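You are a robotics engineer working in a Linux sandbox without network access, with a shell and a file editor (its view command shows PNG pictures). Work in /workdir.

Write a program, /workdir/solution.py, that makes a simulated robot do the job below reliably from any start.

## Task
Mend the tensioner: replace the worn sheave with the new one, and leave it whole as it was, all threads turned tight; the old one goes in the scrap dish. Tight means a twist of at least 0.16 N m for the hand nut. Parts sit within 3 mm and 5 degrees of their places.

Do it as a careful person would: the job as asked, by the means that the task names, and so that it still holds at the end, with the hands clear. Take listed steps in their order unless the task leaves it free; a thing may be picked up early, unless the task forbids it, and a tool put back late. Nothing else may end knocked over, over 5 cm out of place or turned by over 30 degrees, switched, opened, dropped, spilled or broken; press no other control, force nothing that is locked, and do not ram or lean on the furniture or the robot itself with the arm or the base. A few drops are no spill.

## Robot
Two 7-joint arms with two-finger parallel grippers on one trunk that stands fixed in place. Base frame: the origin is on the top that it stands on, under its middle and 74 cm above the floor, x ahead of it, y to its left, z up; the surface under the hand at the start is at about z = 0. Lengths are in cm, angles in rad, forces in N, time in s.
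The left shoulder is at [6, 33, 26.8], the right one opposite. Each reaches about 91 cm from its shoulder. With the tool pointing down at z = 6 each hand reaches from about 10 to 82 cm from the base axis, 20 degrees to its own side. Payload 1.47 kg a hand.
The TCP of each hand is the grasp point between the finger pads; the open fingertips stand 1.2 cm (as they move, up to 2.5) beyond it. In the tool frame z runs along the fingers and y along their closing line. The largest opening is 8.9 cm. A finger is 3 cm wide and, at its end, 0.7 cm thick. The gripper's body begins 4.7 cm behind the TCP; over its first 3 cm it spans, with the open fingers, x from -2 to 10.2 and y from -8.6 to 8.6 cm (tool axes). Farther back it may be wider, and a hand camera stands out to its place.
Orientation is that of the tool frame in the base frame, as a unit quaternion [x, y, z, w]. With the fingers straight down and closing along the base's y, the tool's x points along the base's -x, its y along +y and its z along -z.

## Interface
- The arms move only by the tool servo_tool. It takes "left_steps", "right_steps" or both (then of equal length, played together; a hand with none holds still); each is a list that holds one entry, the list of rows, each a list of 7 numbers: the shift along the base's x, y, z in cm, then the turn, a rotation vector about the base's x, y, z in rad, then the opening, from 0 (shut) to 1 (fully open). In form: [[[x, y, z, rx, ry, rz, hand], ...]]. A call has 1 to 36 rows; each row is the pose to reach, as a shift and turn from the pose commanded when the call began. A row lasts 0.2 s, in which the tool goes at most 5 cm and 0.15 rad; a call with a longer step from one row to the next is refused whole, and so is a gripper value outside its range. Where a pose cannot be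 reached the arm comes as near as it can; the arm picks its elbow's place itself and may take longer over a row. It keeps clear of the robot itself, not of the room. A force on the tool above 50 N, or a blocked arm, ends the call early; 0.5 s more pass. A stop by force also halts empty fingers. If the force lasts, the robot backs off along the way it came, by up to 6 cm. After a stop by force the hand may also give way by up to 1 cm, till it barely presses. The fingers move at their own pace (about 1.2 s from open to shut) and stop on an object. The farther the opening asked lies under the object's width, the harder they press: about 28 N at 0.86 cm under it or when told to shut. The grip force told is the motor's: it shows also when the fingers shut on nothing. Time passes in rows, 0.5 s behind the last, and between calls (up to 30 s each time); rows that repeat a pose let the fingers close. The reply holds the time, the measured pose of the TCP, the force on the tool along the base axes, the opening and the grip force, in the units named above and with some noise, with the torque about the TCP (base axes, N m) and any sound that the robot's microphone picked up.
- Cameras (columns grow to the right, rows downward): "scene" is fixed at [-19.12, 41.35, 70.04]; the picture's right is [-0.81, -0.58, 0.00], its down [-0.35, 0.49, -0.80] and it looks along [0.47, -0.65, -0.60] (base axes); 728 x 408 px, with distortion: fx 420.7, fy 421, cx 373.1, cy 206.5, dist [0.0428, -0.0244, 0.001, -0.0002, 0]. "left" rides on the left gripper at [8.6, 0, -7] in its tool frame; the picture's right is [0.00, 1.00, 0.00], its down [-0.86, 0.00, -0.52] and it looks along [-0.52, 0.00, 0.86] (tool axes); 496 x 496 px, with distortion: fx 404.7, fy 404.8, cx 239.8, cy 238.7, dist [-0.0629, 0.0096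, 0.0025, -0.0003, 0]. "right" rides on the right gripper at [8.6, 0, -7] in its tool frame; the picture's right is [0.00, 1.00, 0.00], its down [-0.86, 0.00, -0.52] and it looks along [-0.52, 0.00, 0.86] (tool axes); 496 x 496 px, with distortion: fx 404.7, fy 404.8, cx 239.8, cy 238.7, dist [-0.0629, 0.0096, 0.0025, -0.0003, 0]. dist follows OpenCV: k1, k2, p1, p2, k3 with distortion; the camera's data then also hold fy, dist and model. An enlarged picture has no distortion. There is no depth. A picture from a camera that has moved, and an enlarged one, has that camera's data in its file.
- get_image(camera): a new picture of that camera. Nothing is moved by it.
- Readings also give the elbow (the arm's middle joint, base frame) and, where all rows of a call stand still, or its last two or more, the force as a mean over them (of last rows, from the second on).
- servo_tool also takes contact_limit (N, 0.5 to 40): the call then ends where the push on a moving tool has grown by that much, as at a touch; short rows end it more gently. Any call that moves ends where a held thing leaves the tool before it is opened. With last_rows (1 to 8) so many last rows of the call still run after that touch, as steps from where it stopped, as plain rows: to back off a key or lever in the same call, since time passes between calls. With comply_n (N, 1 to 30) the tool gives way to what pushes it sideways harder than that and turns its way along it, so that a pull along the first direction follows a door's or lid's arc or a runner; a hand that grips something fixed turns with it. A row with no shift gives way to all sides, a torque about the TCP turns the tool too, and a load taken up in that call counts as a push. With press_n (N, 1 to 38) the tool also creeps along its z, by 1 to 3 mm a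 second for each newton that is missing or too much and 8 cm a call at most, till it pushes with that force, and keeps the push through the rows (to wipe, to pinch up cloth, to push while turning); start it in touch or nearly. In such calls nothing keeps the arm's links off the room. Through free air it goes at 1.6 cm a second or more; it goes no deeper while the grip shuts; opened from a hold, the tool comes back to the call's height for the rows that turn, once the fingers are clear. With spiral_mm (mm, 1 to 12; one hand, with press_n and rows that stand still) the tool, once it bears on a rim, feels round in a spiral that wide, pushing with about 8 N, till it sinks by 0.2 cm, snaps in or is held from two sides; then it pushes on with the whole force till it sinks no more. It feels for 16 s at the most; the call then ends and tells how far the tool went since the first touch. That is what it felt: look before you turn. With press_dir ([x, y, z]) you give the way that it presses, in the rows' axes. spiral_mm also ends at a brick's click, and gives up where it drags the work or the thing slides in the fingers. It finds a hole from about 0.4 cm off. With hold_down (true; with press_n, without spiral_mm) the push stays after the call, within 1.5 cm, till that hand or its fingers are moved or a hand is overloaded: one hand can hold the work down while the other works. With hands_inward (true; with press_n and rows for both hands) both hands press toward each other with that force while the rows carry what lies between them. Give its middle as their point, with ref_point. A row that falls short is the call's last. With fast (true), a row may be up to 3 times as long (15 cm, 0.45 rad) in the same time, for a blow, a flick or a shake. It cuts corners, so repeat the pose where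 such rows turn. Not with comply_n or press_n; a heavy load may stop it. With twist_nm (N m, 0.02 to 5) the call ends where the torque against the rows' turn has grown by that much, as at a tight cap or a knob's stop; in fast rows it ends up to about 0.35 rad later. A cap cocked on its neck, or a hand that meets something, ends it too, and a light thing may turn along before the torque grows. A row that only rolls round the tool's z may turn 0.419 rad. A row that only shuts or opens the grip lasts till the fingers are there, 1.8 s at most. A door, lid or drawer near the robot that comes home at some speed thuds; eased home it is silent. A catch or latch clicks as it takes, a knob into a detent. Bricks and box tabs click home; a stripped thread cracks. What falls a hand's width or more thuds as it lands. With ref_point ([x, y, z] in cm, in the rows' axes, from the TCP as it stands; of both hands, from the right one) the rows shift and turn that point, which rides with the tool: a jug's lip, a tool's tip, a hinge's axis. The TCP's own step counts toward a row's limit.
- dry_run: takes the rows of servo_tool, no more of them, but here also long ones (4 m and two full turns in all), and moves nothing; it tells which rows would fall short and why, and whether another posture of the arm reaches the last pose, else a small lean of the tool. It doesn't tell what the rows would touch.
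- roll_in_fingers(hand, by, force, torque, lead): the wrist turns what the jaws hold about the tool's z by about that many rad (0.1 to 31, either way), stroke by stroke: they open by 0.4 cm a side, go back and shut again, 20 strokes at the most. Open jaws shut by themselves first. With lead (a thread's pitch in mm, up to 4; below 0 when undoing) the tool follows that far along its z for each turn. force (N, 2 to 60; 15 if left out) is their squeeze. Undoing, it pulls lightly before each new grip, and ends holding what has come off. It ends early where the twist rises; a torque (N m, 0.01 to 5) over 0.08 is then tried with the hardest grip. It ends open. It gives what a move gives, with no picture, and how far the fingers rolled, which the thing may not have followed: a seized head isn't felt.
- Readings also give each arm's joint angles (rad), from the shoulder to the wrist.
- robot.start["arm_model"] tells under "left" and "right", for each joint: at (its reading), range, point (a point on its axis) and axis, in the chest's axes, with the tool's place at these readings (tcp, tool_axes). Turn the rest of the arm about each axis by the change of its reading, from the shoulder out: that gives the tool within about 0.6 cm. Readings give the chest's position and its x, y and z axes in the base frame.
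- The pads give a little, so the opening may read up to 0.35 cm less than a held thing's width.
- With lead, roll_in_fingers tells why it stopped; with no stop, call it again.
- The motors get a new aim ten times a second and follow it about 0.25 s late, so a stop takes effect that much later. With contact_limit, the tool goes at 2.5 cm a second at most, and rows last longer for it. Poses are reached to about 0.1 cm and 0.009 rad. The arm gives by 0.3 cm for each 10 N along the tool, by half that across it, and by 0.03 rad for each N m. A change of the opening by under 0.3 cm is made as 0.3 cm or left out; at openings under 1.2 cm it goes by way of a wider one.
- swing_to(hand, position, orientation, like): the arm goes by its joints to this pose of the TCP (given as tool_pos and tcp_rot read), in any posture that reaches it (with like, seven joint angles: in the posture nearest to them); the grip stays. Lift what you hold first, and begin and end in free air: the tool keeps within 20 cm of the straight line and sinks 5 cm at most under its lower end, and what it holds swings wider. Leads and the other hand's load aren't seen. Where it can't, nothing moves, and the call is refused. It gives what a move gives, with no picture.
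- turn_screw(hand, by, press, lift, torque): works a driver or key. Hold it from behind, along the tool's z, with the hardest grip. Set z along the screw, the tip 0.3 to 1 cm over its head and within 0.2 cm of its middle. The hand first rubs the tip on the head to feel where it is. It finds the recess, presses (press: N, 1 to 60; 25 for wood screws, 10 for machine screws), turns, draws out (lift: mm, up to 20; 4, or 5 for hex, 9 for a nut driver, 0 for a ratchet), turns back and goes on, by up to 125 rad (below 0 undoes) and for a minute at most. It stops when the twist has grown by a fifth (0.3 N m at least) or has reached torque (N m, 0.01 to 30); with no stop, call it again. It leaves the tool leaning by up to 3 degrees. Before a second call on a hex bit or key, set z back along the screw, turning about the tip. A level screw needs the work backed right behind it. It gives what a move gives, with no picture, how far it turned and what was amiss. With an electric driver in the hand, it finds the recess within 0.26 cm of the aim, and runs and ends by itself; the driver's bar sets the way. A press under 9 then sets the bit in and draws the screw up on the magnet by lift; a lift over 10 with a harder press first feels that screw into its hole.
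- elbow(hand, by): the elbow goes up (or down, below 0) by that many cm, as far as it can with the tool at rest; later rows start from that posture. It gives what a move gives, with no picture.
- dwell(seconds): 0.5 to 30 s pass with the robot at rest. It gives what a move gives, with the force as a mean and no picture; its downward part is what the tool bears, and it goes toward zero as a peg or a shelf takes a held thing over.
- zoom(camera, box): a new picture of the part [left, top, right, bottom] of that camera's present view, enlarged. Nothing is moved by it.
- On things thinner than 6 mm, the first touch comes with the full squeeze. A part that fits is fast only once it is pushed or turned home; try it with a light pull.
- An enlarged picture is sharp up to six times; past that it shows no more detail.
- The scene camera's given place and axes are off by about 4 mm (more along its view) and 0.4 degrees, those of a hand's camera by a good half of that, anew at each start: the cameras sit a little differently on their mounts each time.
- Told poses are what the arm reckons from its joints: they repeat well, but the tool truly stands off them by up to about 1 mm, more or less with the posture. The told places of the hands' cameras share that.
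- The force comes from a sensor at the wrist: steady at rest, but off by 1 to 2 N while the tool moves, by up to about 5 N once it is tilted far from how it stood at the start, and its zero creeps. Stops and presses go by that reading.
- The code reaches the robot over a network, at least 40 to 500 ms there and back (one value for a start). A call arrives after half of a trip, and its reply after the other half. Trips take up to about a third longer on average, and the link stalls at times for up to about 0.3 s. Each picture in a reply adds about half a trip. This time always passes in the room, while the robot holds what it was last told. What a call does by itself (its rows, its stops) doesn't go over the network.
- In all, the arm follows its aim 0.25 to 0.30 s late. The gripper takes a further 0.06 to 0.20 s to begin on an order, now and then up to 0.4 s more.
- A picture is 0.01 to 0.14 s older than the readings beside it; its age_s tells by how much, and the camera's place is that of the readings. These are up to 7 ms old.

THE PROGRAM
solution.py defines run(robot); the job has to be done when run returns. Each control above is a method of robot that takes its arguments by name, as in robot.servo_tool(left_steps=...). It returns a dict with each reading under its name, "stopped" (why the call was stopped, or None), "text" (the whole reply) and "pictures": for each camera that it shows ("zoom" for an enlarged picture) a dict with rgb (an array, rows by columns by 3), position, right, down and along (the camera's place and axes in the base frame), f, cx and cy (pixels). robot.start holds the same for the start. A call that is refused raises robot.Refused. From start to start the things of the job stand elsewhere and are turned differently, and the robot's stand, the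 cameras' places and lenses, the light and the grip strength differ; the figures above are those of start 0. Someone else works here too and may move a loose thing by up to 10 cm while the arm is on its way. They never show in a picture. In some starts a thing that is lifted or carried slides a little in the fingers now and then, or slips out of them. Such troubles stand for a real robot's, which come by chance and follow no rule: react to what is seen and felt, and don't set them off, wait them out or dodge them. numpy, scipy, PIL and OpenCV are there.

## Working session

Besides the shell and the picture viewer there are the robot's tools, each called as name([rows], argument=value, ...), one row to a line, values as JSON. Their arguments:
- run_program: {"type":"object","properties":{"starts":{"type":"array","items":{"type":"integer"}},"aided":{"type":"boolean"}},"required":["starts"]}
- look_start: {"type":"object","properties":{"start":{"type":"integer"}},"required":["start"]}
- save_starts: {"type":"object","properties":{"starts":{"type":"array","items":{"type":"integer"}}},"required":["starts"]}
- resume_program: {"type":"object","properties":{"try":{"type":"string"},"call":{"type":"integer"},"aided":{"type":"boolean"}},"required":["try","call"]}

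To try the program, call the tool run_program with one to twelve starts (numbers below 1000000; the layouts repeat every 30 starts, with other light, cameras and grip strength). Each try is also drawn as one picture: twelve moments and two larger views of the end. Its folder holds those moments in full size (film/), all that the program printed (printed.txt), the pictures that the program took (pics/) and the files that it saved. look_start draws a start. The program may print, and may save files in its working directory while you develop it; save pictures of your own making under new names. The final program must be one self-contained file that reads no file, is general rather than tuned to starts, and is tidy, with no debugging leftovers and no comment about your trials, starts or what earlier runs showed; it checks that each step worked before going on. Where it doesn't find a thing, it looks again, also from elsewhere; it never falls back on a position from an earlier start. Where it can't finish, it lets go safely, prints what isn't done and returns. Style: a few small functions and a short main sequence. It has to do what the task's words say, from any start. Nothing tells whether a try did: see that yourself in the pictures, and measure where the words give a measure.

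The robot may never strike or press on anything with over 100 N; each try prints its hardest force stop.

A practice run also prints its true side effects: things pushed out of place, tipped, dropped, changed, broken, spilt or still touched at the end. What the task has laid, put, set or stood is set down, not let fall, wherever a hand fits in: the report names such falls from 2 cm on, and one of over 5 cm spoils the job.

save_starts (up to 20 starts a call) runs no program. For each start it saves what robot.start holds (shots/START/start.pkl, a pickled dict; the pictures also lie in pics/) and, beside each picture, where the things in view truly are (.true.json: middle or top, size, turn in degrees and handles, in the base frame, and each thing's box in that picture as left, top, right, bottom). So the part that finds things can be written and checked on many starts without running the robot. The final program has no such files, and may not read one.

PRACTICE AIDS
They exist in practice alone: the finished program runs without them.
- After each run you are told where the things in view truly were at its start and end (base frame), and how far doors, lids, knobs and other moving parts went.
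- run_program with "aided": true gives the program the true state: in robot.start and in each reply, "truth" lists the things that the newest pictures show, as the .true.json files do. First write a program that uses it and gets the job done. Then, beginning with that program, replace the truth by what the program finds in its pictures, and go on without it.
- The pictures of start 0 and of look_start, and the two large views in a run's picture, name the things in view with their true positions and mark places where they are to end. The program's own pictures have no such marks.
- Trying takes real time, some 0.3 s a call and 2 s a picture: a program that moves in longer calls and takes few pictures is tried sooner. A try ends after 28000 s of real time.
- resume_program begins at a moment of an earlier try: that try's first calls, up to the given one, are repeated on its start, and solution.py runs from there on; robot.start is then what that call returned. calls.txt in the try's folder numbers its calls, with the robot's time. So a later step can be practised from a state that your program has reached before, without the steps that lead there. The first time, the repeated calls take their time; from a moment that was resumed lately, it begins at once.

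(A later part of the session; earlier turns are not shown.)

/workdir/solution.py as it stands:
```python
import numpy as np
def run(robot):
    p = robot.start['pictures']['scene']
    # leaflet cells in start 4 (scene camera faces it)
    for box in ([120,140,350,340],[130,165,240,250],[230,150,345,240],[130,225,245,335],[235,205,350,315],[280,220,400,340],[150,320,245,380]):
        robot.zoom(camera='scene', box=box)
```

```bash
cd /workdir; ls -R runs/003_start4; cat runs/003_start4/calls.txt; cat runs/003_start4/pics/*zoom*.json | head -c 1500; python3 -c "
from PIL import Image; import glob
for f in sorted(glob.glob('runs/003_start4/pics/*.png')): print(f, Image.open(f).size)"
```

```text
runs/003_start4:
calls.txt
film
film.png
pics
printed.txt
solution.py

runs/003_start4/film:
00_0s.png
01_0s.png
02_0s.png
03_0s.png
04_0s.png
05_0s.png
06_1s.png
07_1s.png
08_1s.png
09_1s.png
10_1s.png
11_1s.png

runs/003_start4/pics:
000_left.json
000_left.png
000_right.json
000_right.png
000_scene.json
000_scene.png
001_zoom.json
001_zoom.png
002_zoom.json
002_zoom.png
003_zoom.json
003_zoom.png
004_zoom.json
004_zoom.png
005_zoom.json
005_zoom.png
006_zoom.json
006_zoom.png
007_zoom.json
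007_zoom.png
1 0.1 s zoom
2 0.2 s zoom
3 0.3 s zoom
4 0.4 s zoom
5 0.5 s zoom
6 0.6 s zoom
7 0.7 s zoom
{"position": [-36.37, 36.29, 35.5], "right": [-0.6927, -0.7213, 0.0], "down": [-0.1184, 0.1137, -0.9864], "along": [0.7115, -0.6833, -0.1641], "f": 1119.1, "cx": 644.6, "cy": 136.1, "age_s": 0.03}{"position": [-36.37, 36.29, 35.5], "right": [-0.6927, -0.7213, 0.0], "down": [-0.1184, 0.1137, -0.9864], "along": [0.7115, -0.6833, -0.1641], "f": 2634.9, "cx": 1266.1, "cy": 199.8, "age_s": 0.049}{"position": [-36.37, 36.29, 35.5], "right": [-0.6927, -0.7213, 0.0], "down": [-0.1184, 0.1137, -0.9864], "along": [0.7115, -0.6833, -0.1641], "f": 2483.4, "cx": 752.2, "cy": 256.6, "age_s": 0.026}{"position": [-36.37, 36.29, 35.5], "right": [-0.6927, -0.7213, 0.0], "down": [-0.1184, 0.1137, -0.9864], "along": [0.7115, -0.6833, -0.1641], "f": 2038.4, "cx": 1051.8, "cy": -68.2, "age_s": 0.035}{"position": [-36.37, 36.29, 35.5], "right": [-0.6927, -0.7213, 0.0], "down": [-0.1184, 0.1137, -0.9864], "along": [0.7115, -0.6833, -0.1641], "f": 2033.9, "cx": 663.3, "cy": 5.6, "age_s": 0.035}{"position": [-36.37, 36.29, 35.5], "right": [-0.6927, -0.7213, 0.0], "down": [-0.1184, 0.1137, -0.9864], "along": [0.7115, -0.6833, -0.1641], "f": 1867.6, "cx": 476.9, "cy": -46.2, "age_s": 0.045}{"position": [-36.37, 36.29, 35.5], "right": [-0.6927, -0.7213, 0.0], "down": [-0.1184, 0.1137, -0.9864], "along": [0.7115, -0.6833, -0.1641], "f": 3735.2, "cx": 1555.8, "cy": -768.9, "age_s": 0.021}runs/003_start4/pics/000_left.png (496, 496)
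runs/003_start4/pics/000_right.png (496, 496)
runs/003_start4/pics/000_scene.png (728, 408)
runs/003_start4/pics/001_zoom.png (728, 409)
runs/003_start4/pics/002_zoom.png (728, 409)
runs/003_start4/pics/003_zoom.png (728, 409)
runs/003_start4/pics/004_zoom.png (728, 409)
runs/003_start4/pics/005_zoom.png (728, 409)
runs/003_start4/pics/006_zoom.png (728, 409)
runs/003_start4/pics/007_zoom.png (728, 409)
```

```bash
cd /workdir; cat > mont.py <<'EOF'
import sys
from PIL import Image, ImageDraw
def mont(files, out, cols=2, scale=1.0):
    ims=[Image.open(f).convert('RGB') for f in files]
    if scale!=1: ims=[i.resize((int(i.width*scale),int(i.height*scale)),Image.LANCZOS) for i in ims]
    W=max(i.width for i in ims);H=max(i.height for i in ims)
    rows=(len(ims)+cols-1)//cols
    m=Image.new('RGB',(W*cols,H*rows))
    d=ImageDraw.Draw(m)
    for k,im in enumerate(ims):
        m.paste(im,((k%cols)*W,(k//cols)*H))
        d.text(((k%cols)*W+3,(k//cols)*H+3),files[k].split('/')[-1],fill=(255,255,0))
    m.save(out)
if __name__=='__main__':
    mont(sys.argv[4:],sys.argv[1],int(sys.argv[2]),float(sys.argv[3]))
EOF
python3 mont.py /tmp/a.png 2 1 runs/003_start4/pics/00[2-7]_zoom.png
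```

```text
(no output)
```

View /tmp/a.png

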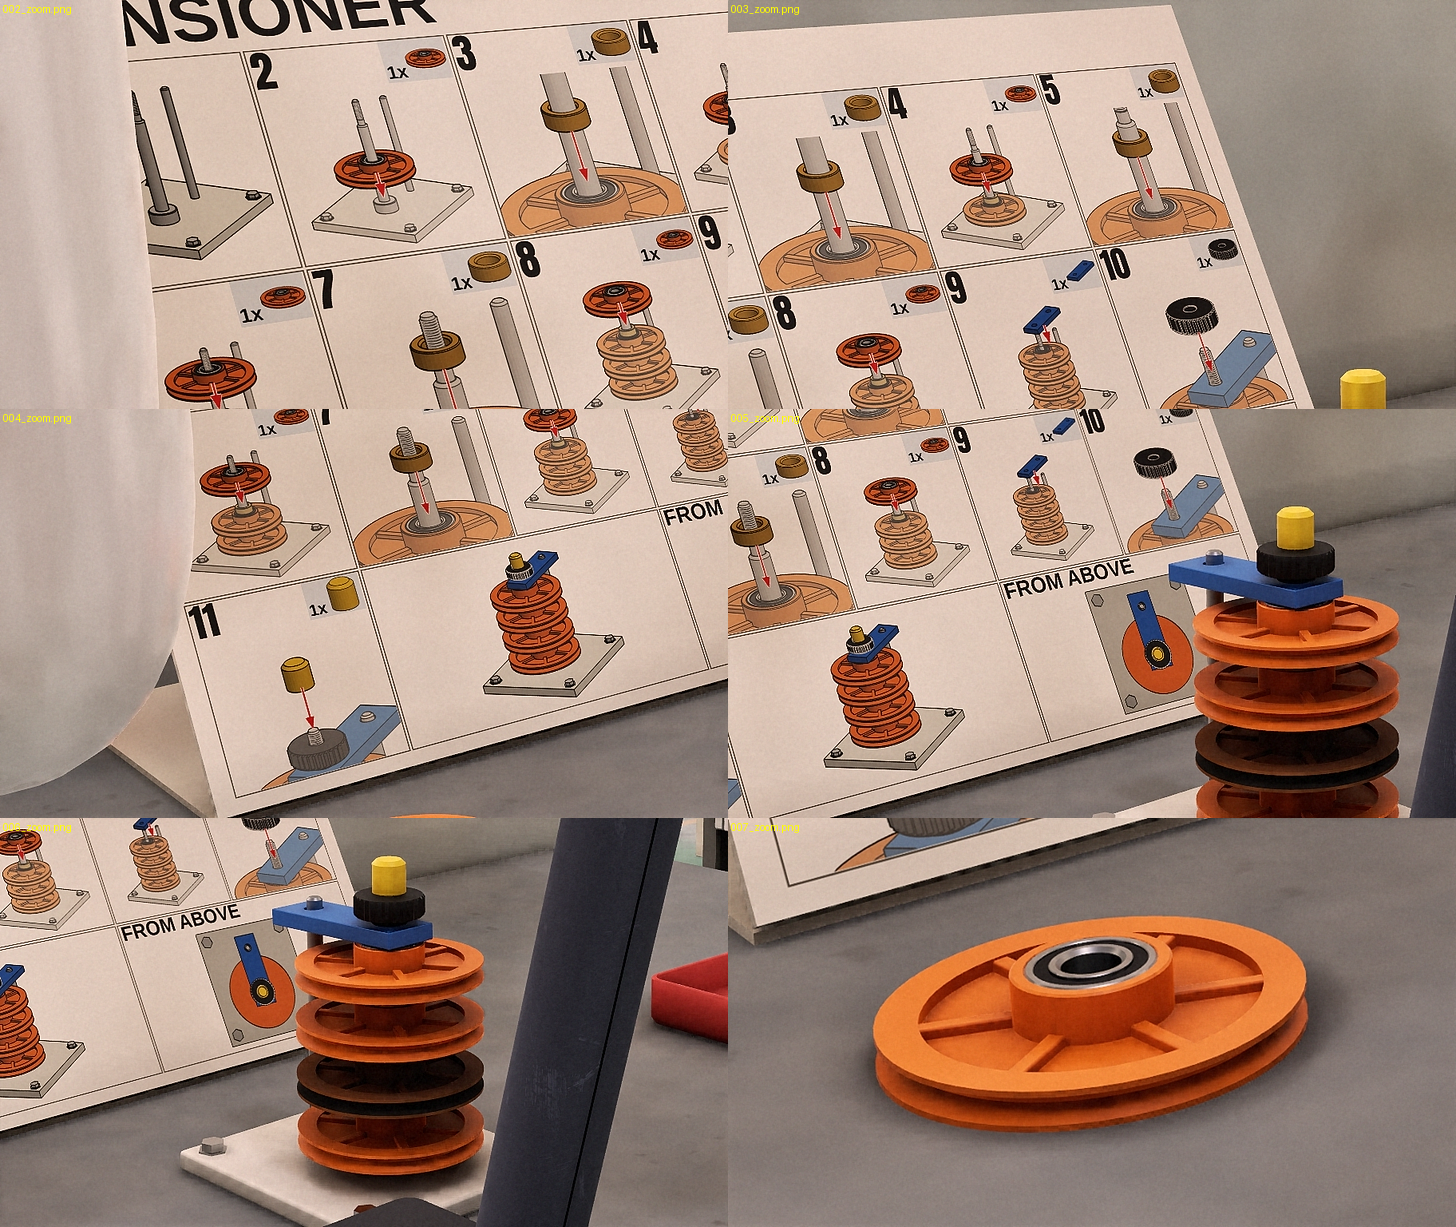

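```bash
cd /workdir; cat > lib0.py <<'EOF'
import numpy as np, pickle
from scipy.spatial.transform import Rotation as Rot
def down(yaw):
    """tool pointing down, camera side towards -x turned by yaw"""
    return Rot.from_euler('z', yaw) * Rot.from_quat([0, 1, 0, 0])
class Arm:
    def __init__(s, robot, side):
        s.r, s.side = robot, side
        s.last = robot.start
        s.grip = s.width / 8.9
    def get(s, k): return s.last[s.side + '_' + k]
    pos = property(lambda s: np.array(s.get('tool_pos')))
    rot = property(lambda s: Rot.from_quat(s.get('tcp_rot')))
    width = property(lambda s: s.get('gripper_width'))
    force = property(lambda s: np.array(s.get('contact_force')))
    def rows(s, rows, **k):
        s.last = s.r.servo_tool(**{s.side + '_steps': [[[float(x) for x in r] for r in rows]]}, **k)
        return s.last
    def move(s, pos=None, rot=None, w=None, step=4.0, **k):
        if w is not None: s.grip = w / 8.9
        d = np.zeros(3) if pos is None else np.array(pos) - s.pos
        rv = np.zeros(3) if rot is None else (rot * s.rot.inv()).as_rotvec()
        n = max(1, int(np.ceil(max(np.linalg.norm(d) / step, np.linalg.norm(rv) / 0.14))))
        return s.rows([[*(d * i / n), *(rv * i / n), s.grip] for i in range(1, n + 1)], **k)
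    def show(s, tag=''):
        print(tag, 't', s.last['clock'], 'pos', s.pos, 'rv', np.round((s.rot*down(0).inv()).as_rotvec(),4), 'F', s.force, 'T', s.get('wrist_torque'), 'w', s.width, 'g', s.get('grip_force'), 'stop', s.last['stopped'], list(s.last.get('pictures',{})))
EOF
cat > e1.py <<'EOF'
def run(robot):
    a = Arm(robot, 'right'); l = Arm(robot,'left')
    l.move([25, 25, 40]); l.show()
    print(l.last['text'])
    a.move([28, -33, 30], down(0)); a.show()
    for w in (8.9, 7, 5.5, 4.5, 3.8, 3.2, 2.6, 2.0, 1.5, 1.0, 0):
        a.move([28,-33,4], down(0), w=w); a.move(); a.show('up')
        a.move([28,-33,0.5], step=0.15, contact_limit=3); a.show('touch %s'%w)
        if w==8.9: print(a.last['text'])
        a.last = robot.dwell(seconds=0.5); a.show('dwell')
    a.move([28,-33,25], w=8.9); a.show()
    a.move([28,-15,22]); a.show()
    a.move([28,-15,22]); a.show()
    a.move([28,-15,22]); a.show()
    robot.get_image(camera='right')
    robot.zoom(camera='right', box=[140,160,340,360])
    a.move([30,-15,20]); a.show()
    robot.zoom(camera='right', box=[140,160,340,360])
    a.move([28,-15,22], down(1.57)); a.show()
    robot.get_image(camera='right')
    robot.zoom(camera='right', box=[140,160,340,360])
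EOF
cat lib0.py e1.py > solution.py
```

```text
(no output)
```

run_program(starts=[0])

```text
start 0: the program ran to its end; ended at 94 s after 57 calls; force stops 0; side effects: none; picture: runs/004_start0/film.png
truly, at the start (base frame, cm): line sheave middle [28.0, -15.0, 3.1], turned -90.0 degrees; new sheave middle [13.4, 5.4, 0.9], turned 66.0 degrees; line sheave middle [28.0, -15.0, 8.5], turned -90.0 degrees; line sheave middle [28.0, -15.0, 11.2], turned -90.0 degrees; guard link middle [30.8, -15.0, 12.4], turned -90.0 degrees; hand nut middle [28.0, -15.0, 13.7], turned -90.0 degrees; thread cap middle [28.0, -15.0, 15.3], turned -90.0 degrees; worn sheave middle [28.0, -15.0, 5.8], turned -90.0 degrees; scrap dish inside top [29.0, -50.0, 0.4], turned -90.0 degrees; scrap dish middle [29.0, -50.0, 1.5], turned -90.0 degrees; leaflet middle [51.3, -17.0, 13.3], turned -90.0 degrees
truly, at the end (base frame, cm): line sheave middle [28.0, -15.0, 3.1], turned -90.0 degrees; new sheave middle [13.4, 5.4, 0.9], turned 66.0 degrees; line sheave middle [28.0, -15.0, 8.5], turned -90.0 degrees; line sheave middle [28.0, -15.0, 11.2], turned -90.0 degrees; guard link middle [30.8, -15.0, 12.4], turned -90.0 degrees; hand nut middle [28.0, -15.0, 13.7], turned -90.0 degrees; thread cap middle [28.0, -15.0, 15.3], turned -90.0 degrees; worn sheave middle [28.0, -15.0, 5.8], turned -90.0 degrees; scrap dish inside top [29.0, -50.0, 0.4], turned -90.0 degrees; leaflet middle [51.3, -17.0, 13.3], turned -90.0 degrees; scrap dish middle [29.0, -50.0, 1.5], turned -90.0 degrees
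4  0.004 -0.002] F [0.3 0.  0.5] T [0.02, -0.03, -0.01] w 1.97 g 0.0 stop None []
up t 63.9 pos [ 27.91 -33.01   3.95] rv [ 0.    -0.004  0.004] F [ 0.   0.2 -0.1] T [-0.02, -0.03, 0.01] w 1.44 g 0.1 stop None []
touch 1.5 t 67.1 pos [ 28.04 -32.99   2.53] rv [ 0.    -0.004  0.004] F [0.1 0.1 0.7] T [-0.02, -0.03, 0.01] w 1.49 g 0.4 stop stopped in row 12 (right hand): the force on the tool changed by as much as was asked; the commanded pose now lies on the row's line, as far along as the tool got []
dwell t 68.3 pos [ 28.03 -32.99   2.53] rv [ 0.    -0.004  0.004] F [0.1 0.1 0.7] T [-0.01, -0.03, 0.01] w 1.44 g 0.1 stop None []
up t 70.6 pos [ 27.96 -33.07   3.98] rv [0.002 0.004 0.004] F [-0.1  0.3 -0.1] T [-0.04, -0.03, 0.01] w 0.91 g 0.0 stop None []
touch 1.0 t 73.7 pos [ 28.01 -33.02   2.52] rv [0.002 0.004 0.004] F [0.  0.3 0.2] T [-0.03, -0.03, 0.0] w 0.91 g 0.2 stop stopped in row 12 (right hand): the force on the tool changed by as much as was asked; the commanded pose now lies on the row's line, as far along as the tool got []
dwell t 74.9 pos [ 28.03 -33.01   2.53] rv [0.002 0.004 0.004] F [0.1 0.3 0.3] T [-0.03, -0.02, 0.0] w 0.91 g 0.1 stop None []
up t 77.3 pos [ 27.97 -32.92   4.01] rv [ 0.     0.002 -0.004] F [-0.3  0.1  0.1] T [-0.01, -0.07, 0.01] w 0.0 g 21.0 stop None []
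touch 0 t 80.5 pos [ 28.01 -33.01   2.44] rv [ 0.     0.002 -0.004] F [-0.3 -0.1  0.9] T [-0.02, -0.02, 0.0] w 0.0 g 21.2 stop stopped in row 13 (right hand): the force on the tool changed by as much as was asked; the commanded pose now lies on the row's line, as far along as the tool got []
dwell t 81.7 pos [ 28.01 -33.01   2.44] rv [ 0.     0.002 -0.004] F [-0.2  0.   0.4] T [0.01, 0.0, 0.0] w 0.0 g 20.7 stop None []
 t 83.6 pos [ 27.96 -32.99  24.93] rv [-0.006 -0.006 -0.004] F [ 0.  -0.1  0.4] T [0.02, -0.02, -0.01] w 8.83 g 0.2 stop None []
 t 86.1 pos [ 27.99 -15.    22.17] rv [-0.002 -0.004 -0.004] F [0.  0.3 0.2] T [-0.02, -0.02, 0.01] w 8.88 g 0.0 stop None []
 t 87.0 pos [ 28.03 -15.    22.01] rv [-0.002 -0.004 -0.004] F [0.3 0.  0.3] T [0.02, 0.02, -0.01] w 8.83 g 0.0 stop None []
 t 87.9 pos [ 28.02 -14.99  21.91] rv [-0.002 -0.004 -0.004] F [ 0.  -0.1  0.1] T [0.02, -0.03, 0.0] w 8.83 g 0.1 stop None []
 t 89.4 pos [ 30.03 -15.09  20.01] rv [-0.002 -0.002 -0.004] F [-0.1 -0.3  0.1] T [0.05, -0.02, 0.01] w 8.83 g 0.1 stop None []
 t 93.6 pos [ 27.98 -14.98  21.96] rv [ 0.0022 -0.0044  1.5694] F [0.  0.2 0.1] T [-0.01, -0.02, -0.01] w 8.83 g 0.1 stop None []
```

```bash
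cd /workdir; cut -c1-330 runs/004_start0/printed.txt | grep -v '^dwell' | head -70; ls runs/004_start0/pics; python3 mont.py /tmp/a.png 3 1 runs/004_start0/pics/00[1-9]*.png
```

```text
 t 2.2 pos [25.03 25.04 39.95] rv [-0.002  0.     0.   ] F [0.2 0.  0.1] T [-0.01, 0.03, 0.01] w 8.88 g 0.2 stop None []
clock: 2.2
left_tool_pos: [25.03, 25.04, 39.95]
left_tcp_rot: [0.0, 1.0, -0.001, 0.0]
left_contact_force: [0.2, 0.0, 0.1]
left_wrist_torque: [-0.01, 0.03, 0.01]
left_gripper_width: 8.88
left_grip_force: 0.2
left_joint angles: [0.665, -0.876, -0.127, 2.22, -0.098, 1.791, -2.58]
left_elbow: [-8.7, 45.41, 49.5]
right_tool_pos: [37.75, -51.79, 39.14]
right_tcp_rot: [0.001, 1.0, 0.0, 0.0]
right_contact_force: [-0.1, 0.0, 0.1]
right_wrist_torque: [0.01, -0.02, 0.0]
right_gripper_width: 8.88
right_grip_force: 0.0
right_joint angles: [-1.079, -0.386, 0.415, 1.915, 0.154, 1.583, 2.456]
right_elbow: [4.8, -26.19, 55.8]
left joints allow a turn about the tool's z of: [2.269, -6.283]
chest position: [0.0, 0.02, 26.79]
chest axes: [[1.0, 0.0001, 0.0], [-0.0001, 1.0, 0.0], [0.0, 0.0, 1.0]]
 t 4.1 pos [ 27.95 -32.94  29.95] rv [-0.004 -0.002 -0.002] F [-0.3 -0.2  0.4] T [0.04, -0.06, 0.01] w 8.88 g 0.0 stop None []
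up t 7.8 pos [ 28.07 -33.08   4.03] rv [ 0.     0.    -0.002] F [ 0.1  0.  -0.1] T [0.01, 0.0, -0.01] w 8.88 g 0.1 stop None []
touch 8.9 t 12.6 pos [ 28.04 -32.97   1.27] rv [ 0.     0.    -0.002] F [0.1 0.  0.3] T [0.02, 0.0, 0.01] w 8.88 g 0.2 stop stopped in row 21 (right hand): the force on the tool changed by as much as was asked; the commanded pose now lies on the row's line, as far along as the tool got []
clock: 12.6
left_tool_pos: [25.03, 24.99, 39.98]
left_tcp_rot: [0.0, 1.0, 0.0, 0.0]
left_contact_force: [0.0, -0.2, -0.1]
left_wrist_torque: [0.03, 0.0, 0.01]
left_gripper_width: 8.88
left_grip_force: 0.0
left_joint angles: [0.665, -0.874, -0.126, 2.218, -0.099, 1.792, -2.58]
left_elbow: [-8.6, 45.31, 49.6]
right_tool_pos: [28.04, -32.97, 1.27]
right_tcp_rot: [0.001, 1.0, 0.0, 0.0]
right_contact_force: [0.1, 0.0, 0.3]
right_wrist_torque: [0.02, 0.0, 0.01]
right_gripper_width: 8.88
right_grip_force: 0.2
right_joint angles: [-0.379, -0.298, 0.567, 3.103, 0.506, 0.332, 2.829]
right_elbow: [2.99, -28.81, 56.12]
right joints allow a turn about the tool's z of: [0.0, -6.283]
chest position: [0.0, 0.02, 26.79]
chest axes: [[1.0, 0.0, 0.0], [0.0, 1.0, 0.0], [0.0, 0.0, 1.0]]
stopped in row 21 (right hand): the force on the tool changed by as much as was asked; the commanded pose now lies on the row's line, as far along as the tool got
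up t 16.2 pos [ 28.   -33.01   3.97] rv [0.    0.    0.008] F [-0.2  0.1  0.2] T [0.0, -0.04, 0.0] w 7.01 g 0.0 stop None []
touch 7 t 20.2 pos [ 28.06 -32.99   1.87] rv [0.    0.    0.008] F [-0.1 -0.2  1. ] T [0.05, -0.04, 0.01] w 7.01 g 0.1 stop stopped in row 17 (right hand): the force on the tool changed by as much as was asked; the commanded pose now lies on the row's line, as far along as the tool got []
up t 23.7 pos [ 27.9  -32.96   3.98] rv [ 0.006  0.002 -0.004] F [-0.1  0.   0.5] T [0.02, -0.02, 0.0] w 5.45 g 0.1 stop None []
touch 5.5 t 27.3 pos [ 28.   -32.98   2.23] rv [ 0.006  0.002 -0.004] F [-0.1  0.2  1.4] T [-0.03, -0.01, 0.01] w 5.45 g 0.4 stop stopped in row 14 (right hand): the force on the tool changed by as much as was asked; the commanded pose now lies on the row's line, as far along as the tool got []
up t 30.8 pos [ 27.94 -32.97   3.96] rv [-0.002 -0.004 -0.004] F [-0.3  0.1 -0.4] T [-0.01, -0.08, 0.0] w 4.44 g 0.0 stop None []
touch 4.5 t 34.1 pos [ 28.02 -33.02   2.39] rv [-0.002 -0.004 -0.004] F [ 0.2 -0.2  0.3] T [0.03, -0.03, 0.01] w 4.44 g 0.0 stop stopped in row 13 (right hand): the force on the tool changed by as much as was asked; the commanded pose now lies on the row's line, as far along as the tool got []
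up t 37.7 pos [ 27.99 -33.02   3.99] rv [0.    0.006 0.006] F [-0.4  0.   0.1] T [0.01, -0.07, 0.0] w 3.77 g 0.1 stop None []
touch 3.8 t 40.8 pos [ 28.03 -33.03   2.45] rv [0.    0.006 0.006] F [-0.3  0.2  0.3] T [-0.02, -0.06, 0.01] w 3.77 g 0.0 stop stopped in row 12 (right hand): the force on the tool changed by as much as was asked; the commanded pose now lies on the row's line, as far along as the tool got []
up t 44.4 pos [ 27.94 -32.98   3.95] rv [ 0.002 -0.002 -0.002] F [0.  0.2 0.2] T [-0.03, -0.03, 0.0] w 3.17 g 0.0 stop None []
touch 3.2 t 47.6 pos [ 28.   -32.98   2.5 ] rv [ 0.002 -0.002 -0.002] F [-0.5  0.2  0.9] T [-0.02, -0.03, 0.01] w 3.17 g 0.0 stop stopped in row 13 (right hand): the force on the tool changed by as much as was asked; the commanded pose now lies on the row's line, as far along as the tool got []
up t 51.1 pos [ 27.93 -33.02   4.  ] rv [ 0.002 -0.002 -0.002] F [-0.2 -0.1  0.2] T [0.01, -0.06, 0.0] w 2.57 g 0.1 stop None []
touch 2.6 t 54.3 pos [ 28.03 -33.02   2.54] rv [ 0.002 -0.002 -0.002] F [0.5 0.2 0.4] T [-0.05, 0.01, 0.02] w 2.57 g 0.8 stop stopped in row 12 (right hand): the force on the tool changed by as much as was asked; the commanded pose now lies on the row's line, as far along as the tool got []
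up t 57.8 pos [ 27.98 -33.04   4.02] rv [-0.004  0.004 -0.002] F [0.1 0.  0.4] T [0.03, 0.0, 0.01] w 1.97 g 0.1 stop None []
touch 2.0 t 60.9 pos [ 28.03 -32.98   2.55] rv [-0.004  0.004 -0.002] F [0.1 0.  0.4] T [0.02, -0.03, 0.0] w 1.97 g 0.1 stop stopped in row 12 (right hand): the force on the tool changed by as much as was asked; the commanded pose now lies on the row's line, as far along as the tool got []
up t 63.9 pos [ 27.91 -33.01   3.95] rv [ 0.    -0.004  0.004] F [ 0.   0.2 -0.1] T [-0.02, -0.03, 0.01] w 1.44 g 0.1 stop None []
touch 1.5 t 67.1 pos [ 28.04 -32.99   2.53] rv [ 0.    -0.004  0.004] F [0.1 0.1 0.7] T [-0.02, -0.03, 0.01] w 1.49 g 0.4 stop stopped in row 12 (right hand): the force on the tool changed by as much as was asked; the commanded pose now lies on the row's line, as far along as the tool got []
up t 70.6 pos [ 27.96 -33.07   3.98] rv [0.002 0.004 0.004] F [-0.1  0.3 -0.1] T [-0.04, -0.03, 0.01] w 0.91 g 0.0 stop None []
touch 1.0 t 73.7 pos [ 28.01 -33.02   2.52] rv [0.002 0.004 0.004] F [0.  0.3 0.2] T [-0.03, -0.03, 0.0] w 0.91 g 0.2 stop stopped in row 12 (right hand): the force on the tool changed by as much as was asked; the commanded pose now lies on the row's line, as far along as the tool got []
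up t 77.3 pos [ 27.97 -32.92   4.01] rv [ 0.     0.002 -0.004] F [-0.3  0.1  0.1] T [-0.01, -0.07, 0.01] w 0.0 g 21.0 stop None []
touch 0 t 80.5 pos [ 28.01 -33.01   2.44] rv [ 0.     0.002 -0.004] F [-0.3 -0.1  0.9] T [-0.02, -0.02, 0.0] w 0.0 g 21.2 stop stopped in row 13 (right hand): the force on the tool changed by as much as was asked; the commanded pose now lies on the row's line, as far along as the tool got []
 t 83.6 pos [ 27.96 -32.99  24.93] rv [-0.006 -0.006 -0.004] F [ 0.  -0.1  0.4] T [0.02, -0.02, -0.01] w 8.83 g 0.2 stop None []
 t 86.1 pos [ 27.99 -15.    22.17] rv [-0.002 -0.004 -0.004] F [0.  0.3 0.2] T [-0.02, -0.02, 0.01] w 8.88 g 0.0 stop None []
 t 87.0 pos [ 28.03 -15.    22.01] rv [-0.002 -0.004 -0.004] F [0.3 0.  0.3] T [0.02, 0.02, -0.01] w 8.83 g 0.0 stop None []
 t 87.9 pos [ 28.02 -14.99  21.91] rv [-0.002 -0.004 -0.004] F [ 0.  -0.1  0.1] T [0.02, -0.03, 0.0] w 8.83 g 0.1 stop None []
 t 89.4 pos [ 30.03 -15.09  20.01] rv [-0.002 -0.002 -0.004] F [-0.1 -0.3  0.1] T [0.05, -0.02, 0.01] w 8.83 g 0.1 stop None []
000_left.json
000_left.png
000_right.json
000_right.png
000_scene.json
000_scene.png
064_right.json
064_right.png
065_zoom.json
065_zoom.png
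067_zoom.json
067_zoom.png
070_right.json
070_right.png
071_zoom.json
071_zoom.pngTraceback (most recent call last):
  File "/workdir/mont.py", line 15, in <module>
    mont(sys.argv[4:],sys.argv[1],int(sys.argv[2]),float(sys.argv[3]))
    ~~~~^^^^^^^^^^^^^^^^^^^^^^^^^^^^^^^^^^^^^^^^^^^^^^^^^^^^^^^^^^^^^^
  File "/workdir/mont.py", line 4, in mont
    ims=[Image.open(f).convert('RGB') for f in files]
         ~~~~~~~~~~^^^
    fp = builtins.open(filename, "rb")
FileNotFoundError: [Errno 2] No such file or directory: 'runs/004_start0/pics/00[1-9]*.png'
```

View /tmp/a.png

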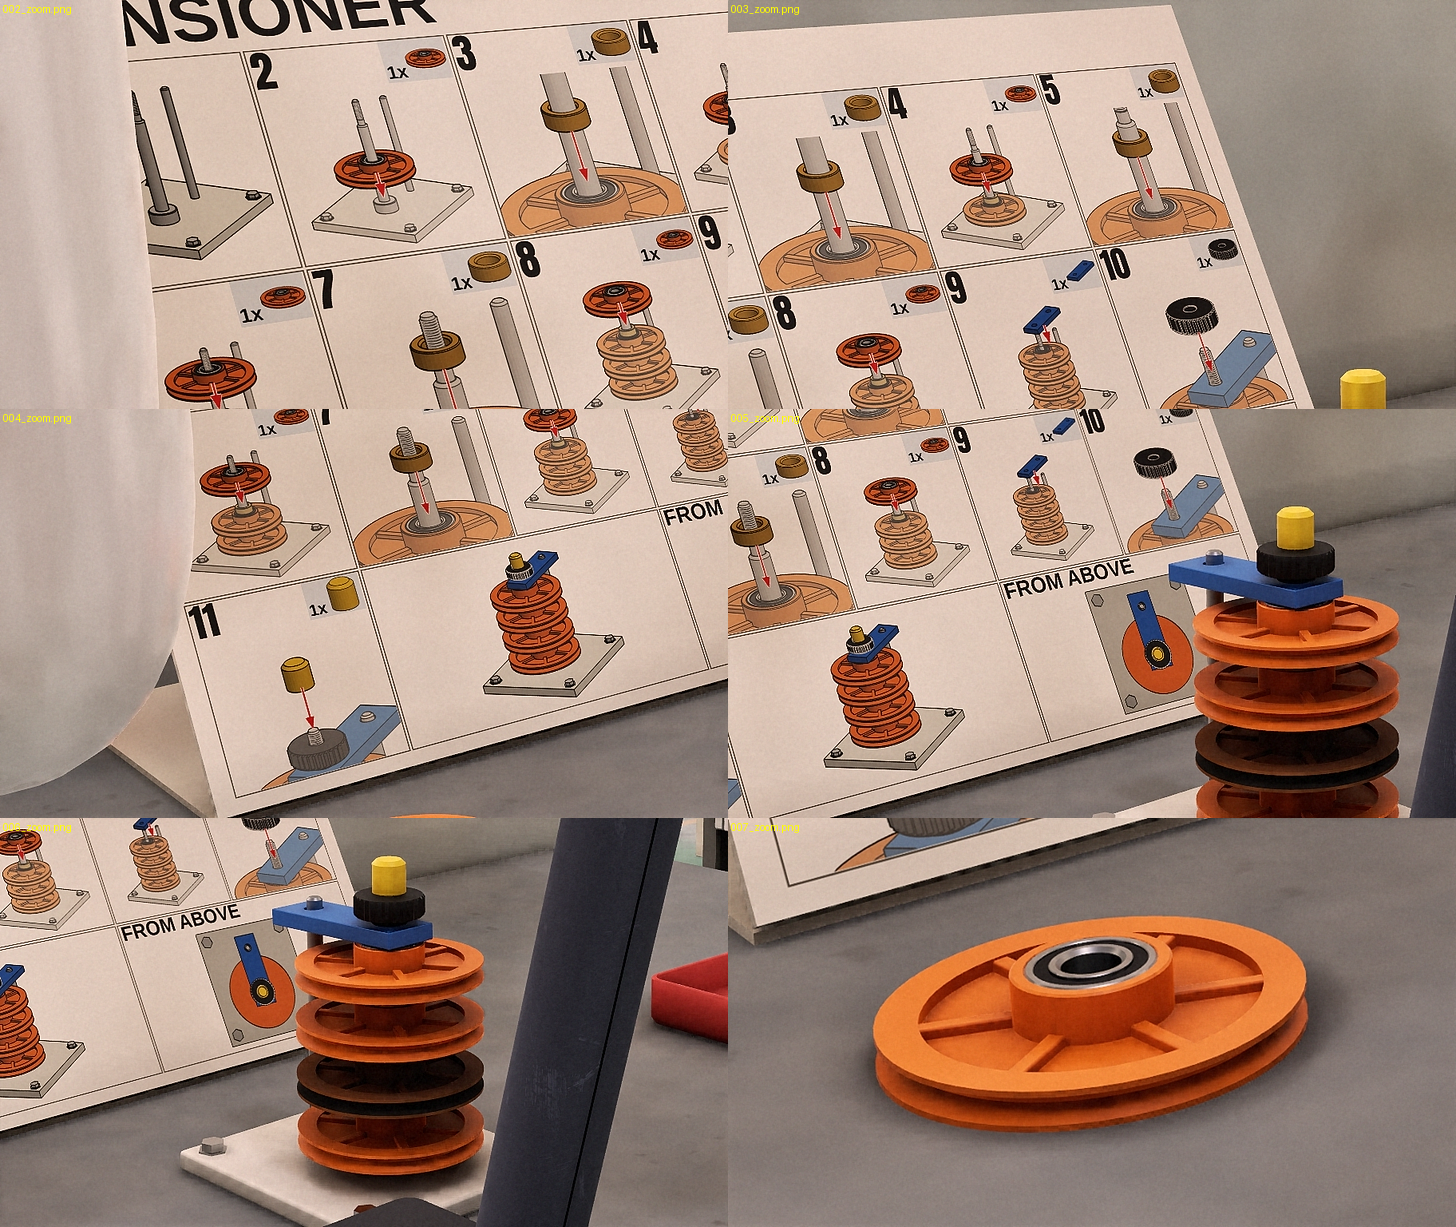

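```bash
cd /workdir; python3 mont.py /tmp/a.png 3 1 runs/004_start0/pics/0[67]*.png; cat runs/004_start0/pics/06[45]*.json
```

```text
{"position": [19.39, -15.03, 28.95], "right": [0.0037, 1.0, -0.001], "down": [0.8541, -0.0026, 0.52], "along": [0.52, -0.0028, -0.8541], "f": 404.7, "cx": 239.8, "cy": 238.7, "fy": 404.8, "dist": [-0.0629, 0.0096, 0.0025, -0.0003, 0], "model": "radial", "age_s": 0.035}{"position": [19.39, -15.04, 28.96], "right": [0.0038, 1.0, -0.0011], "down": [0.854, -0.0027, 0.5202], "along": [0.5202, -0.0029, -0.854], "f": 995.8, "cx": 247.3, "cy": 195.4, "age_s": 0.035}
```

View /tmp/a.png

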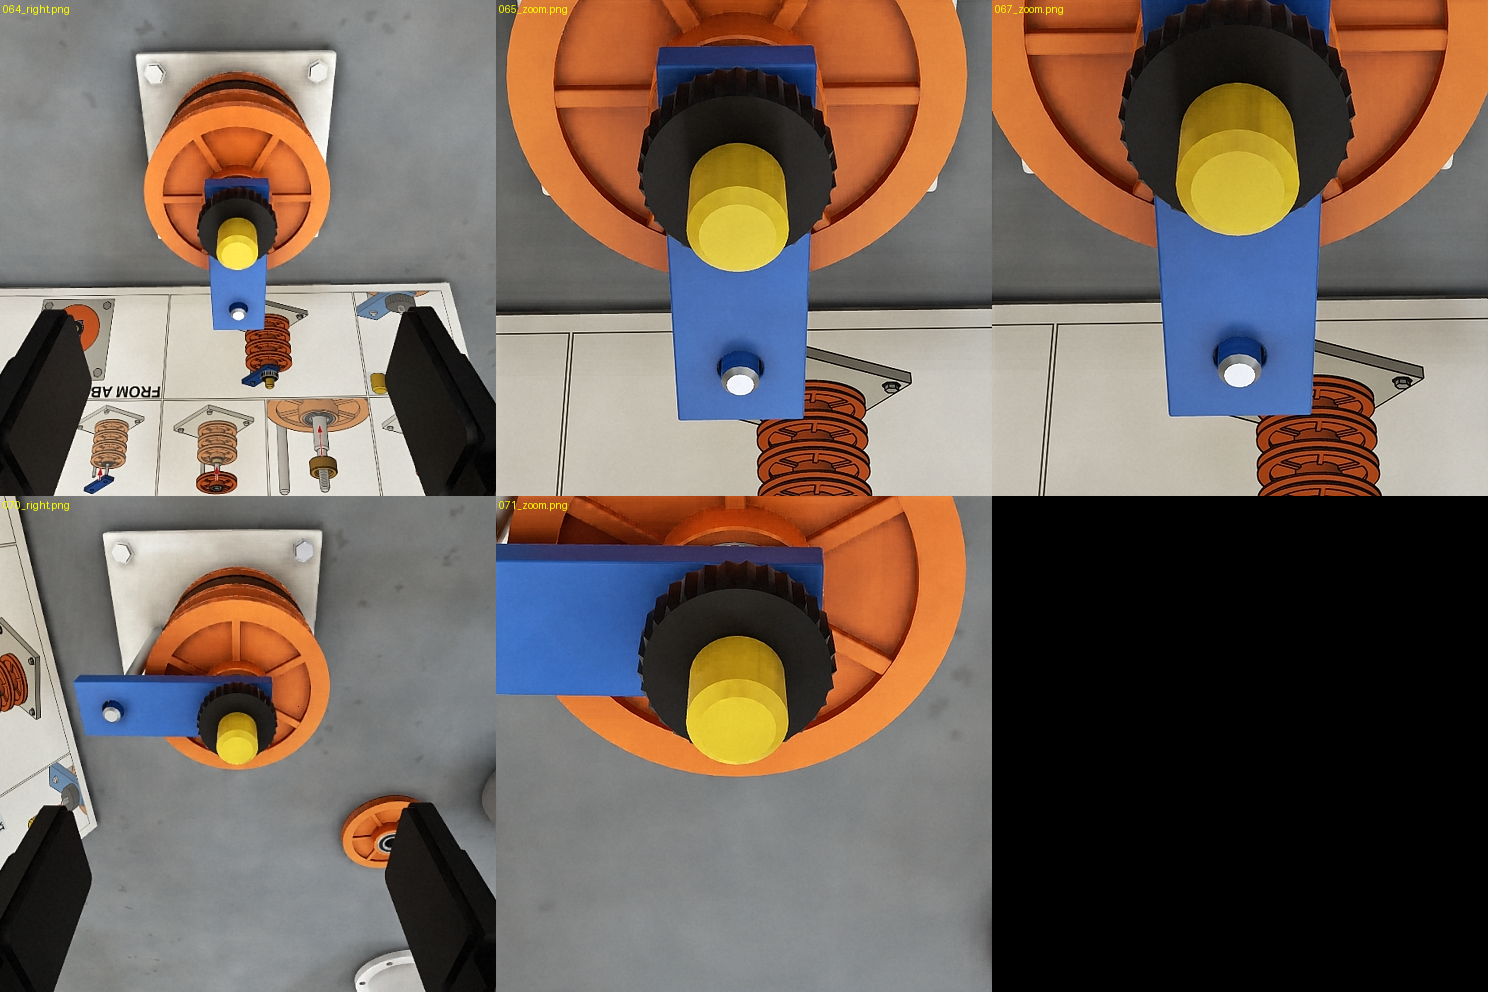

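```bash
cd /workdir; cat > lib0.py <<'EOF'
import numpy as np, pickle
from scipy.spatial.transform import Rotation as Rot
np.set_printoptions(precision=3, suppress=True, linewidth=200)
def down(yaw):
    return Rot.from_euler('z', yaw) * Rot.from_quat([0, 1, 0, 0])
def tip(w): return float(np.interp(w, [0,1,2,2.6,3.2,3.8,4.5,5.5,7,8.9],[2.44,2.52,2.55,2.54,2.5,2.45,2.39,2.23,1.87,1.27]))
class Arm:
    def __init__(s, robot, side):
        s.r, s.side = robot, side
        s.last = robot.start
        s.grip = s.width / 8.9
        s.cp, s.cr = s.pos, s.rot
    def get(s, k): return s.last[s.side + '_' + k]
    pos = property(lambda s: np.array(s.get('tool_pos')))
    rot = property(lambda s: Rot.from_quat(s.get('tcp_rot')))
    width = property(lambda s: s.get('gripper_width'))
    force = property(lambda s: np.array(s.get('contact_force')))
    def rows(s, rows, **k):
        s.last = s.r.servo_tool(**{s.side + '_steps': [[[float(x) for x in r] for r in rows]]}, **k)
        return s.last
    def move(s, pos=None, rot=None, w=None, step=4.0, hold=0, **k):
        if w is not None: s.grip = w / 8.9
        d = np.zeros(3) if pos is None else np.array(pos) - s.cp
        rv = np.zeros(3) if rot is None else (rot * s.cr.inv()).as_rotvec()
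        n = max(1, int(np.ceil(max(np.linalg.norm(d) / step, np.linalg.norm(rv) / 0.14))))
        n = min(n, 36-hold)
        s.rows([[*(d * min(i,n) / n), *(rv * min(i,n) / n), s.grip] for i in range(1, n + 1+hold)], **k)
        f = 1.0
        if s.last['stopped'] and d @ d > 0: f = np.clip((s.pos - s.cp) @ d / (d @ d), 0, 1)
        s.cp = s.cp + f * d; s.cr = Rot.from_rotvec(rv * f) * s.cr
        return s.last
    def z(s, z, **k): return s.move([s.cp[0], s.cp[1], z], **k)
    def dwell(s, t=0.5): s.last = s.r.dwell(seconds=t)
    def sync(s): s.cp, s.cr = s.pos, s.rot
    def show(s, tag=''):
        print(tag, 't', s.last['clock'], 'pos', s.pos, 'err', s.pos-s.cp, 'rv', np.round((s.rot*s.cr.inv()).as_rotvec(),4), 'F', s.force, 'T', s.get('wrist_torque'), 'w', s.width, 'g', s.get('grip_force'), 'stop', (s.last['stopped'] or '')[:60])
    def tail(s): print('   >>', ' | '.join(l for l in s.last['text'].split('\n') if not l.startswith(('left_','right_','chest','clock'))))
EOF
cat > e2.py <<'EOF'
def run(robot):
    a = Arm(robot, 'right'); l = Arm(robot,'left')
    l.move([25, 25, 40])
    for p,y in (([28,-33,30],0),([28,-15,22],0),([28,-15,19],0),([28.1,-15,19],0),([28.1,-15.1,19],0),([28.1,-15.1,19.1],0),([28,-15,22],1.57),([28,-15,22],0)):
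        a.move(p, down(y)); a.show('move')
        for t in (0.5,1,3):
            a.dwell(t); a.show('   dwell')
    # cap
    a.move([28,-15,20], w=3.0)
    a.z(14.9+tip(1.6), step=1, hold=2); a.show('at cap')
    robot.get_image(camera='right')
    a.move(w=1.0); a.show('grip cap'); a.dwell(); a.show()
    robot.zoom(camera='right', box=[140,220,340,420])
    for i in range(12):
        a.z(a.cp[2]+0.1, hold=1); a.show('pull')
        if a.force[2] < -25: break
    a.z(21, step=1); a.show('up'); a.tail()
    robot.get_image(camera='right')
    robot.zoom(camera='right', box=[140,220,340,420])
EOF
cat lib0.py e2.py > solution.py
```

```text
(no output)
```

run_program(starts=[0])

```text
start 0: the program ran to its end; ended at 92 s after 54 calls; force stops 0; side effects: sheave cap is still touched; picture: runs/005_start0/film.png
truly, at the start (base frame, cm): line sheave middle [28.0, -15.0, 3.1], turned -90.0 degrees; new sheave middle [13.4, 5.4, 0.9], turned 66.0 degrees; line sheave middle [28.0, -15.0, 8.5], turned -90.0 degrees; line sheave middle [28.0, -15.0, 11.2], turned -90.0 degrees; guard link middle [30.8, -15.0, 12.4], turned -90.0 degrees; hand nut middle [28.0, -15.0, 13.7], turned -90.0 degrees; thread cap middle [28.0, -15.0, 15.3], turned -90.0 degrees; worn sheave middle [28.0, -15.0, 5.8], turned -90.0 degrees; scrap dish inside top [29.0, -50.0, 0.4], turned -90.0 degrees; scrap dish middle [29.0, -50.0, 1.5], turned -90.0 degrees; leaflet middle [51.3, -17.0, 13.3], turned -90.0 degrees
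truly, at the end (base frame, cm): line sheave middle [28.0, -15.0, 3.1], turned -90.0 degrees; new sheave middle [13.4, 5.4, 0.9], turned 66.0 degrees; line sheave middle [28.0, -15.0, 8.5], turned -90.0 degrees; line sheave middle [28.0, -15.0, 11.2], turned -90.0 degrees; guard link middle [30.8, -15.0, 12.4], turned -90.0 degrees; hand nut middle [28.0, -15.0, 13.7], turned -90.0 degrees; thread cap middle [28.0, -15.0, 18.9], turned -91.0 degrees; worn sheave middle [28.0, -15.0, 5.8], turned -90.0 degrees; scrap dish inside top [29.0, -50.0, 0.4], turned -90.0 degrees; leaflet middle [51.3, -17.0, 13.3], turned -90.0 degrees; scrap dish middle [29.0, -50.0, 1.5], turned -90.0 degrees
.0] w 8.88 g 0.1 stop 
at cap t 71.7 pos [ 28.05 -14.98  17.45] err [0.05  0.02  0.012] rv [-0.002  0.     0.004] F [-0.1  0.3  0.2] T [-0.03, -0.02, 0.01] w 2.95 g 0.0 stop 
grip cap t 74.0 pos [ 28.06 -15.    17.45] err [0.06  0.    0.012] rv [-0.002  0.     0.004] F [ 0.  -0.1  0.1] T [0.0, -0.03, 0.01] w 1.61 g 17.7 stop 
 t 75.2 pos [ 28.06 -15.    17.45] err [0.06  0.    0.012] rv [-0.002  0.     0.004] F [-0.1  0.1  0.2] T [-0.01, -0.04, 0.02] w 1.61 g 17.7 stop 
pull t 77.4 pos [ 28.06 -15.01  17.46] err [ 0.06  -0.01  -0.078] rv [0.    0.    0.004] F [ 0.7  0.9 -2.7] T [0.01, -0.06, 0.0] w 1.61 g 17.6 stop 
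pull t 78.5 pos [ 28.05 -15.    17.45] err [ 0.05   0.    -0.188] rv [-0.002 -0.002  0.002] F [ 3.2 -0.4 -5.9] T [-0.04, -0.1, -0.01] w 1.61 g 18.0 stop 
pull t 79.7 pos [ 28.06 -15.01  17.45] err [ 0.06  -0.01  -0.288] rv [0.    0.    0.004] F [ 1.8  1.6 -8.5] T [0.02, -0.07, -0.01] w 1.61 g 17.9 stop 
pull t 81.5 pos [ 28.06 -15.    17.83] err [ 0.06   0.    -0.008] rv [-0.002  0.     0.004] F [ 0.   0.4 -0.2] T [-0.04, -0.01, 0.0] w 1.61 g 18.2 stop 
pull t 82.7 pos [ 28.07 -14.99  17.94] err [0.07  0.01  0.002] rv [-0.002  0.     0.004] F [-0.4  0.6 -0.1] T [-0.07, -0.07, 0.0] w 1.61 g 17.8 stop 
pull t 83.8 pos [ 28.06 -14.99  18.05] err [0.06  0.01  0.012] rv [-0.002  0.     0.004] F [-0.1  0.1  0.1] T [-0.01, -0.04, 0.0] w 1.61 g 17.6 stop 
pull t 84.9 pos [ 28.05 -15.    18.14] err [0.05  0.    0.002] rv [-0.002  0.     0.004] F [-0.1  0.3  0.2] T [-0.03, -0.03, 0.01] w 1.61 g 17.8 stop 
pull t 86.0 pos [ 28.07 -15.01  18.24] err [ 0.07  -0.01   0.002] rv [-0.002  0.     0.004] F [0.1 0.1 0. ] T [-0.01, 0.0, 0.01] w 1.61 g 18.1 stop 
pull t 87.1 pos [ 28.08 -14.99  18.35] err [0.08  0.01  0.012] rv [-0.002  0.     0.004] F [0.1 0.  0.2] T [0.01, 0.0, 0.0] w 1.61 g 17.8 stop 
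pull t 88.2 pos [ 28.08 -14.97  18.43] err [ 0.08   0.03  -0.008] rv [-0.002  0.     0.004] F [ 0.4 -0.1  0.1] T [0.02, 0.04, -0.01] w 1.61 g 17.5 stop 
pull t 89.3 pos [ 28.08 -15.    18.52] err [ 0.08   0.    -0.018] rv [-0.002  0.     0.004] F [0.4 0.1 0.1] T [0.0, 0.04, -0.01] w 1.61 g 18.0 stop 
pull t 90.5 pos [ 28.07 -14.97  18.63] err [ 0.07   0.03  -0.008] rv [-0.002  0.     0.004] F [ 0.4  0.3 -0.1] T [-0.04, 0.04, -0.01] w 1.61 g 17.9 stop 
up t 91.8 pos [ 28.04 -15.01  21.04] err [ 0.04 -0.01  0.04] rv [-0.002  0.     0.002] F [-0.3  0.  -0.2] T [0.01, -0.06, -0.01] w 1.61 g 17.2 stop 
   >> right joints allow a turn about the tool's z of: [0.0, -6.283]
```

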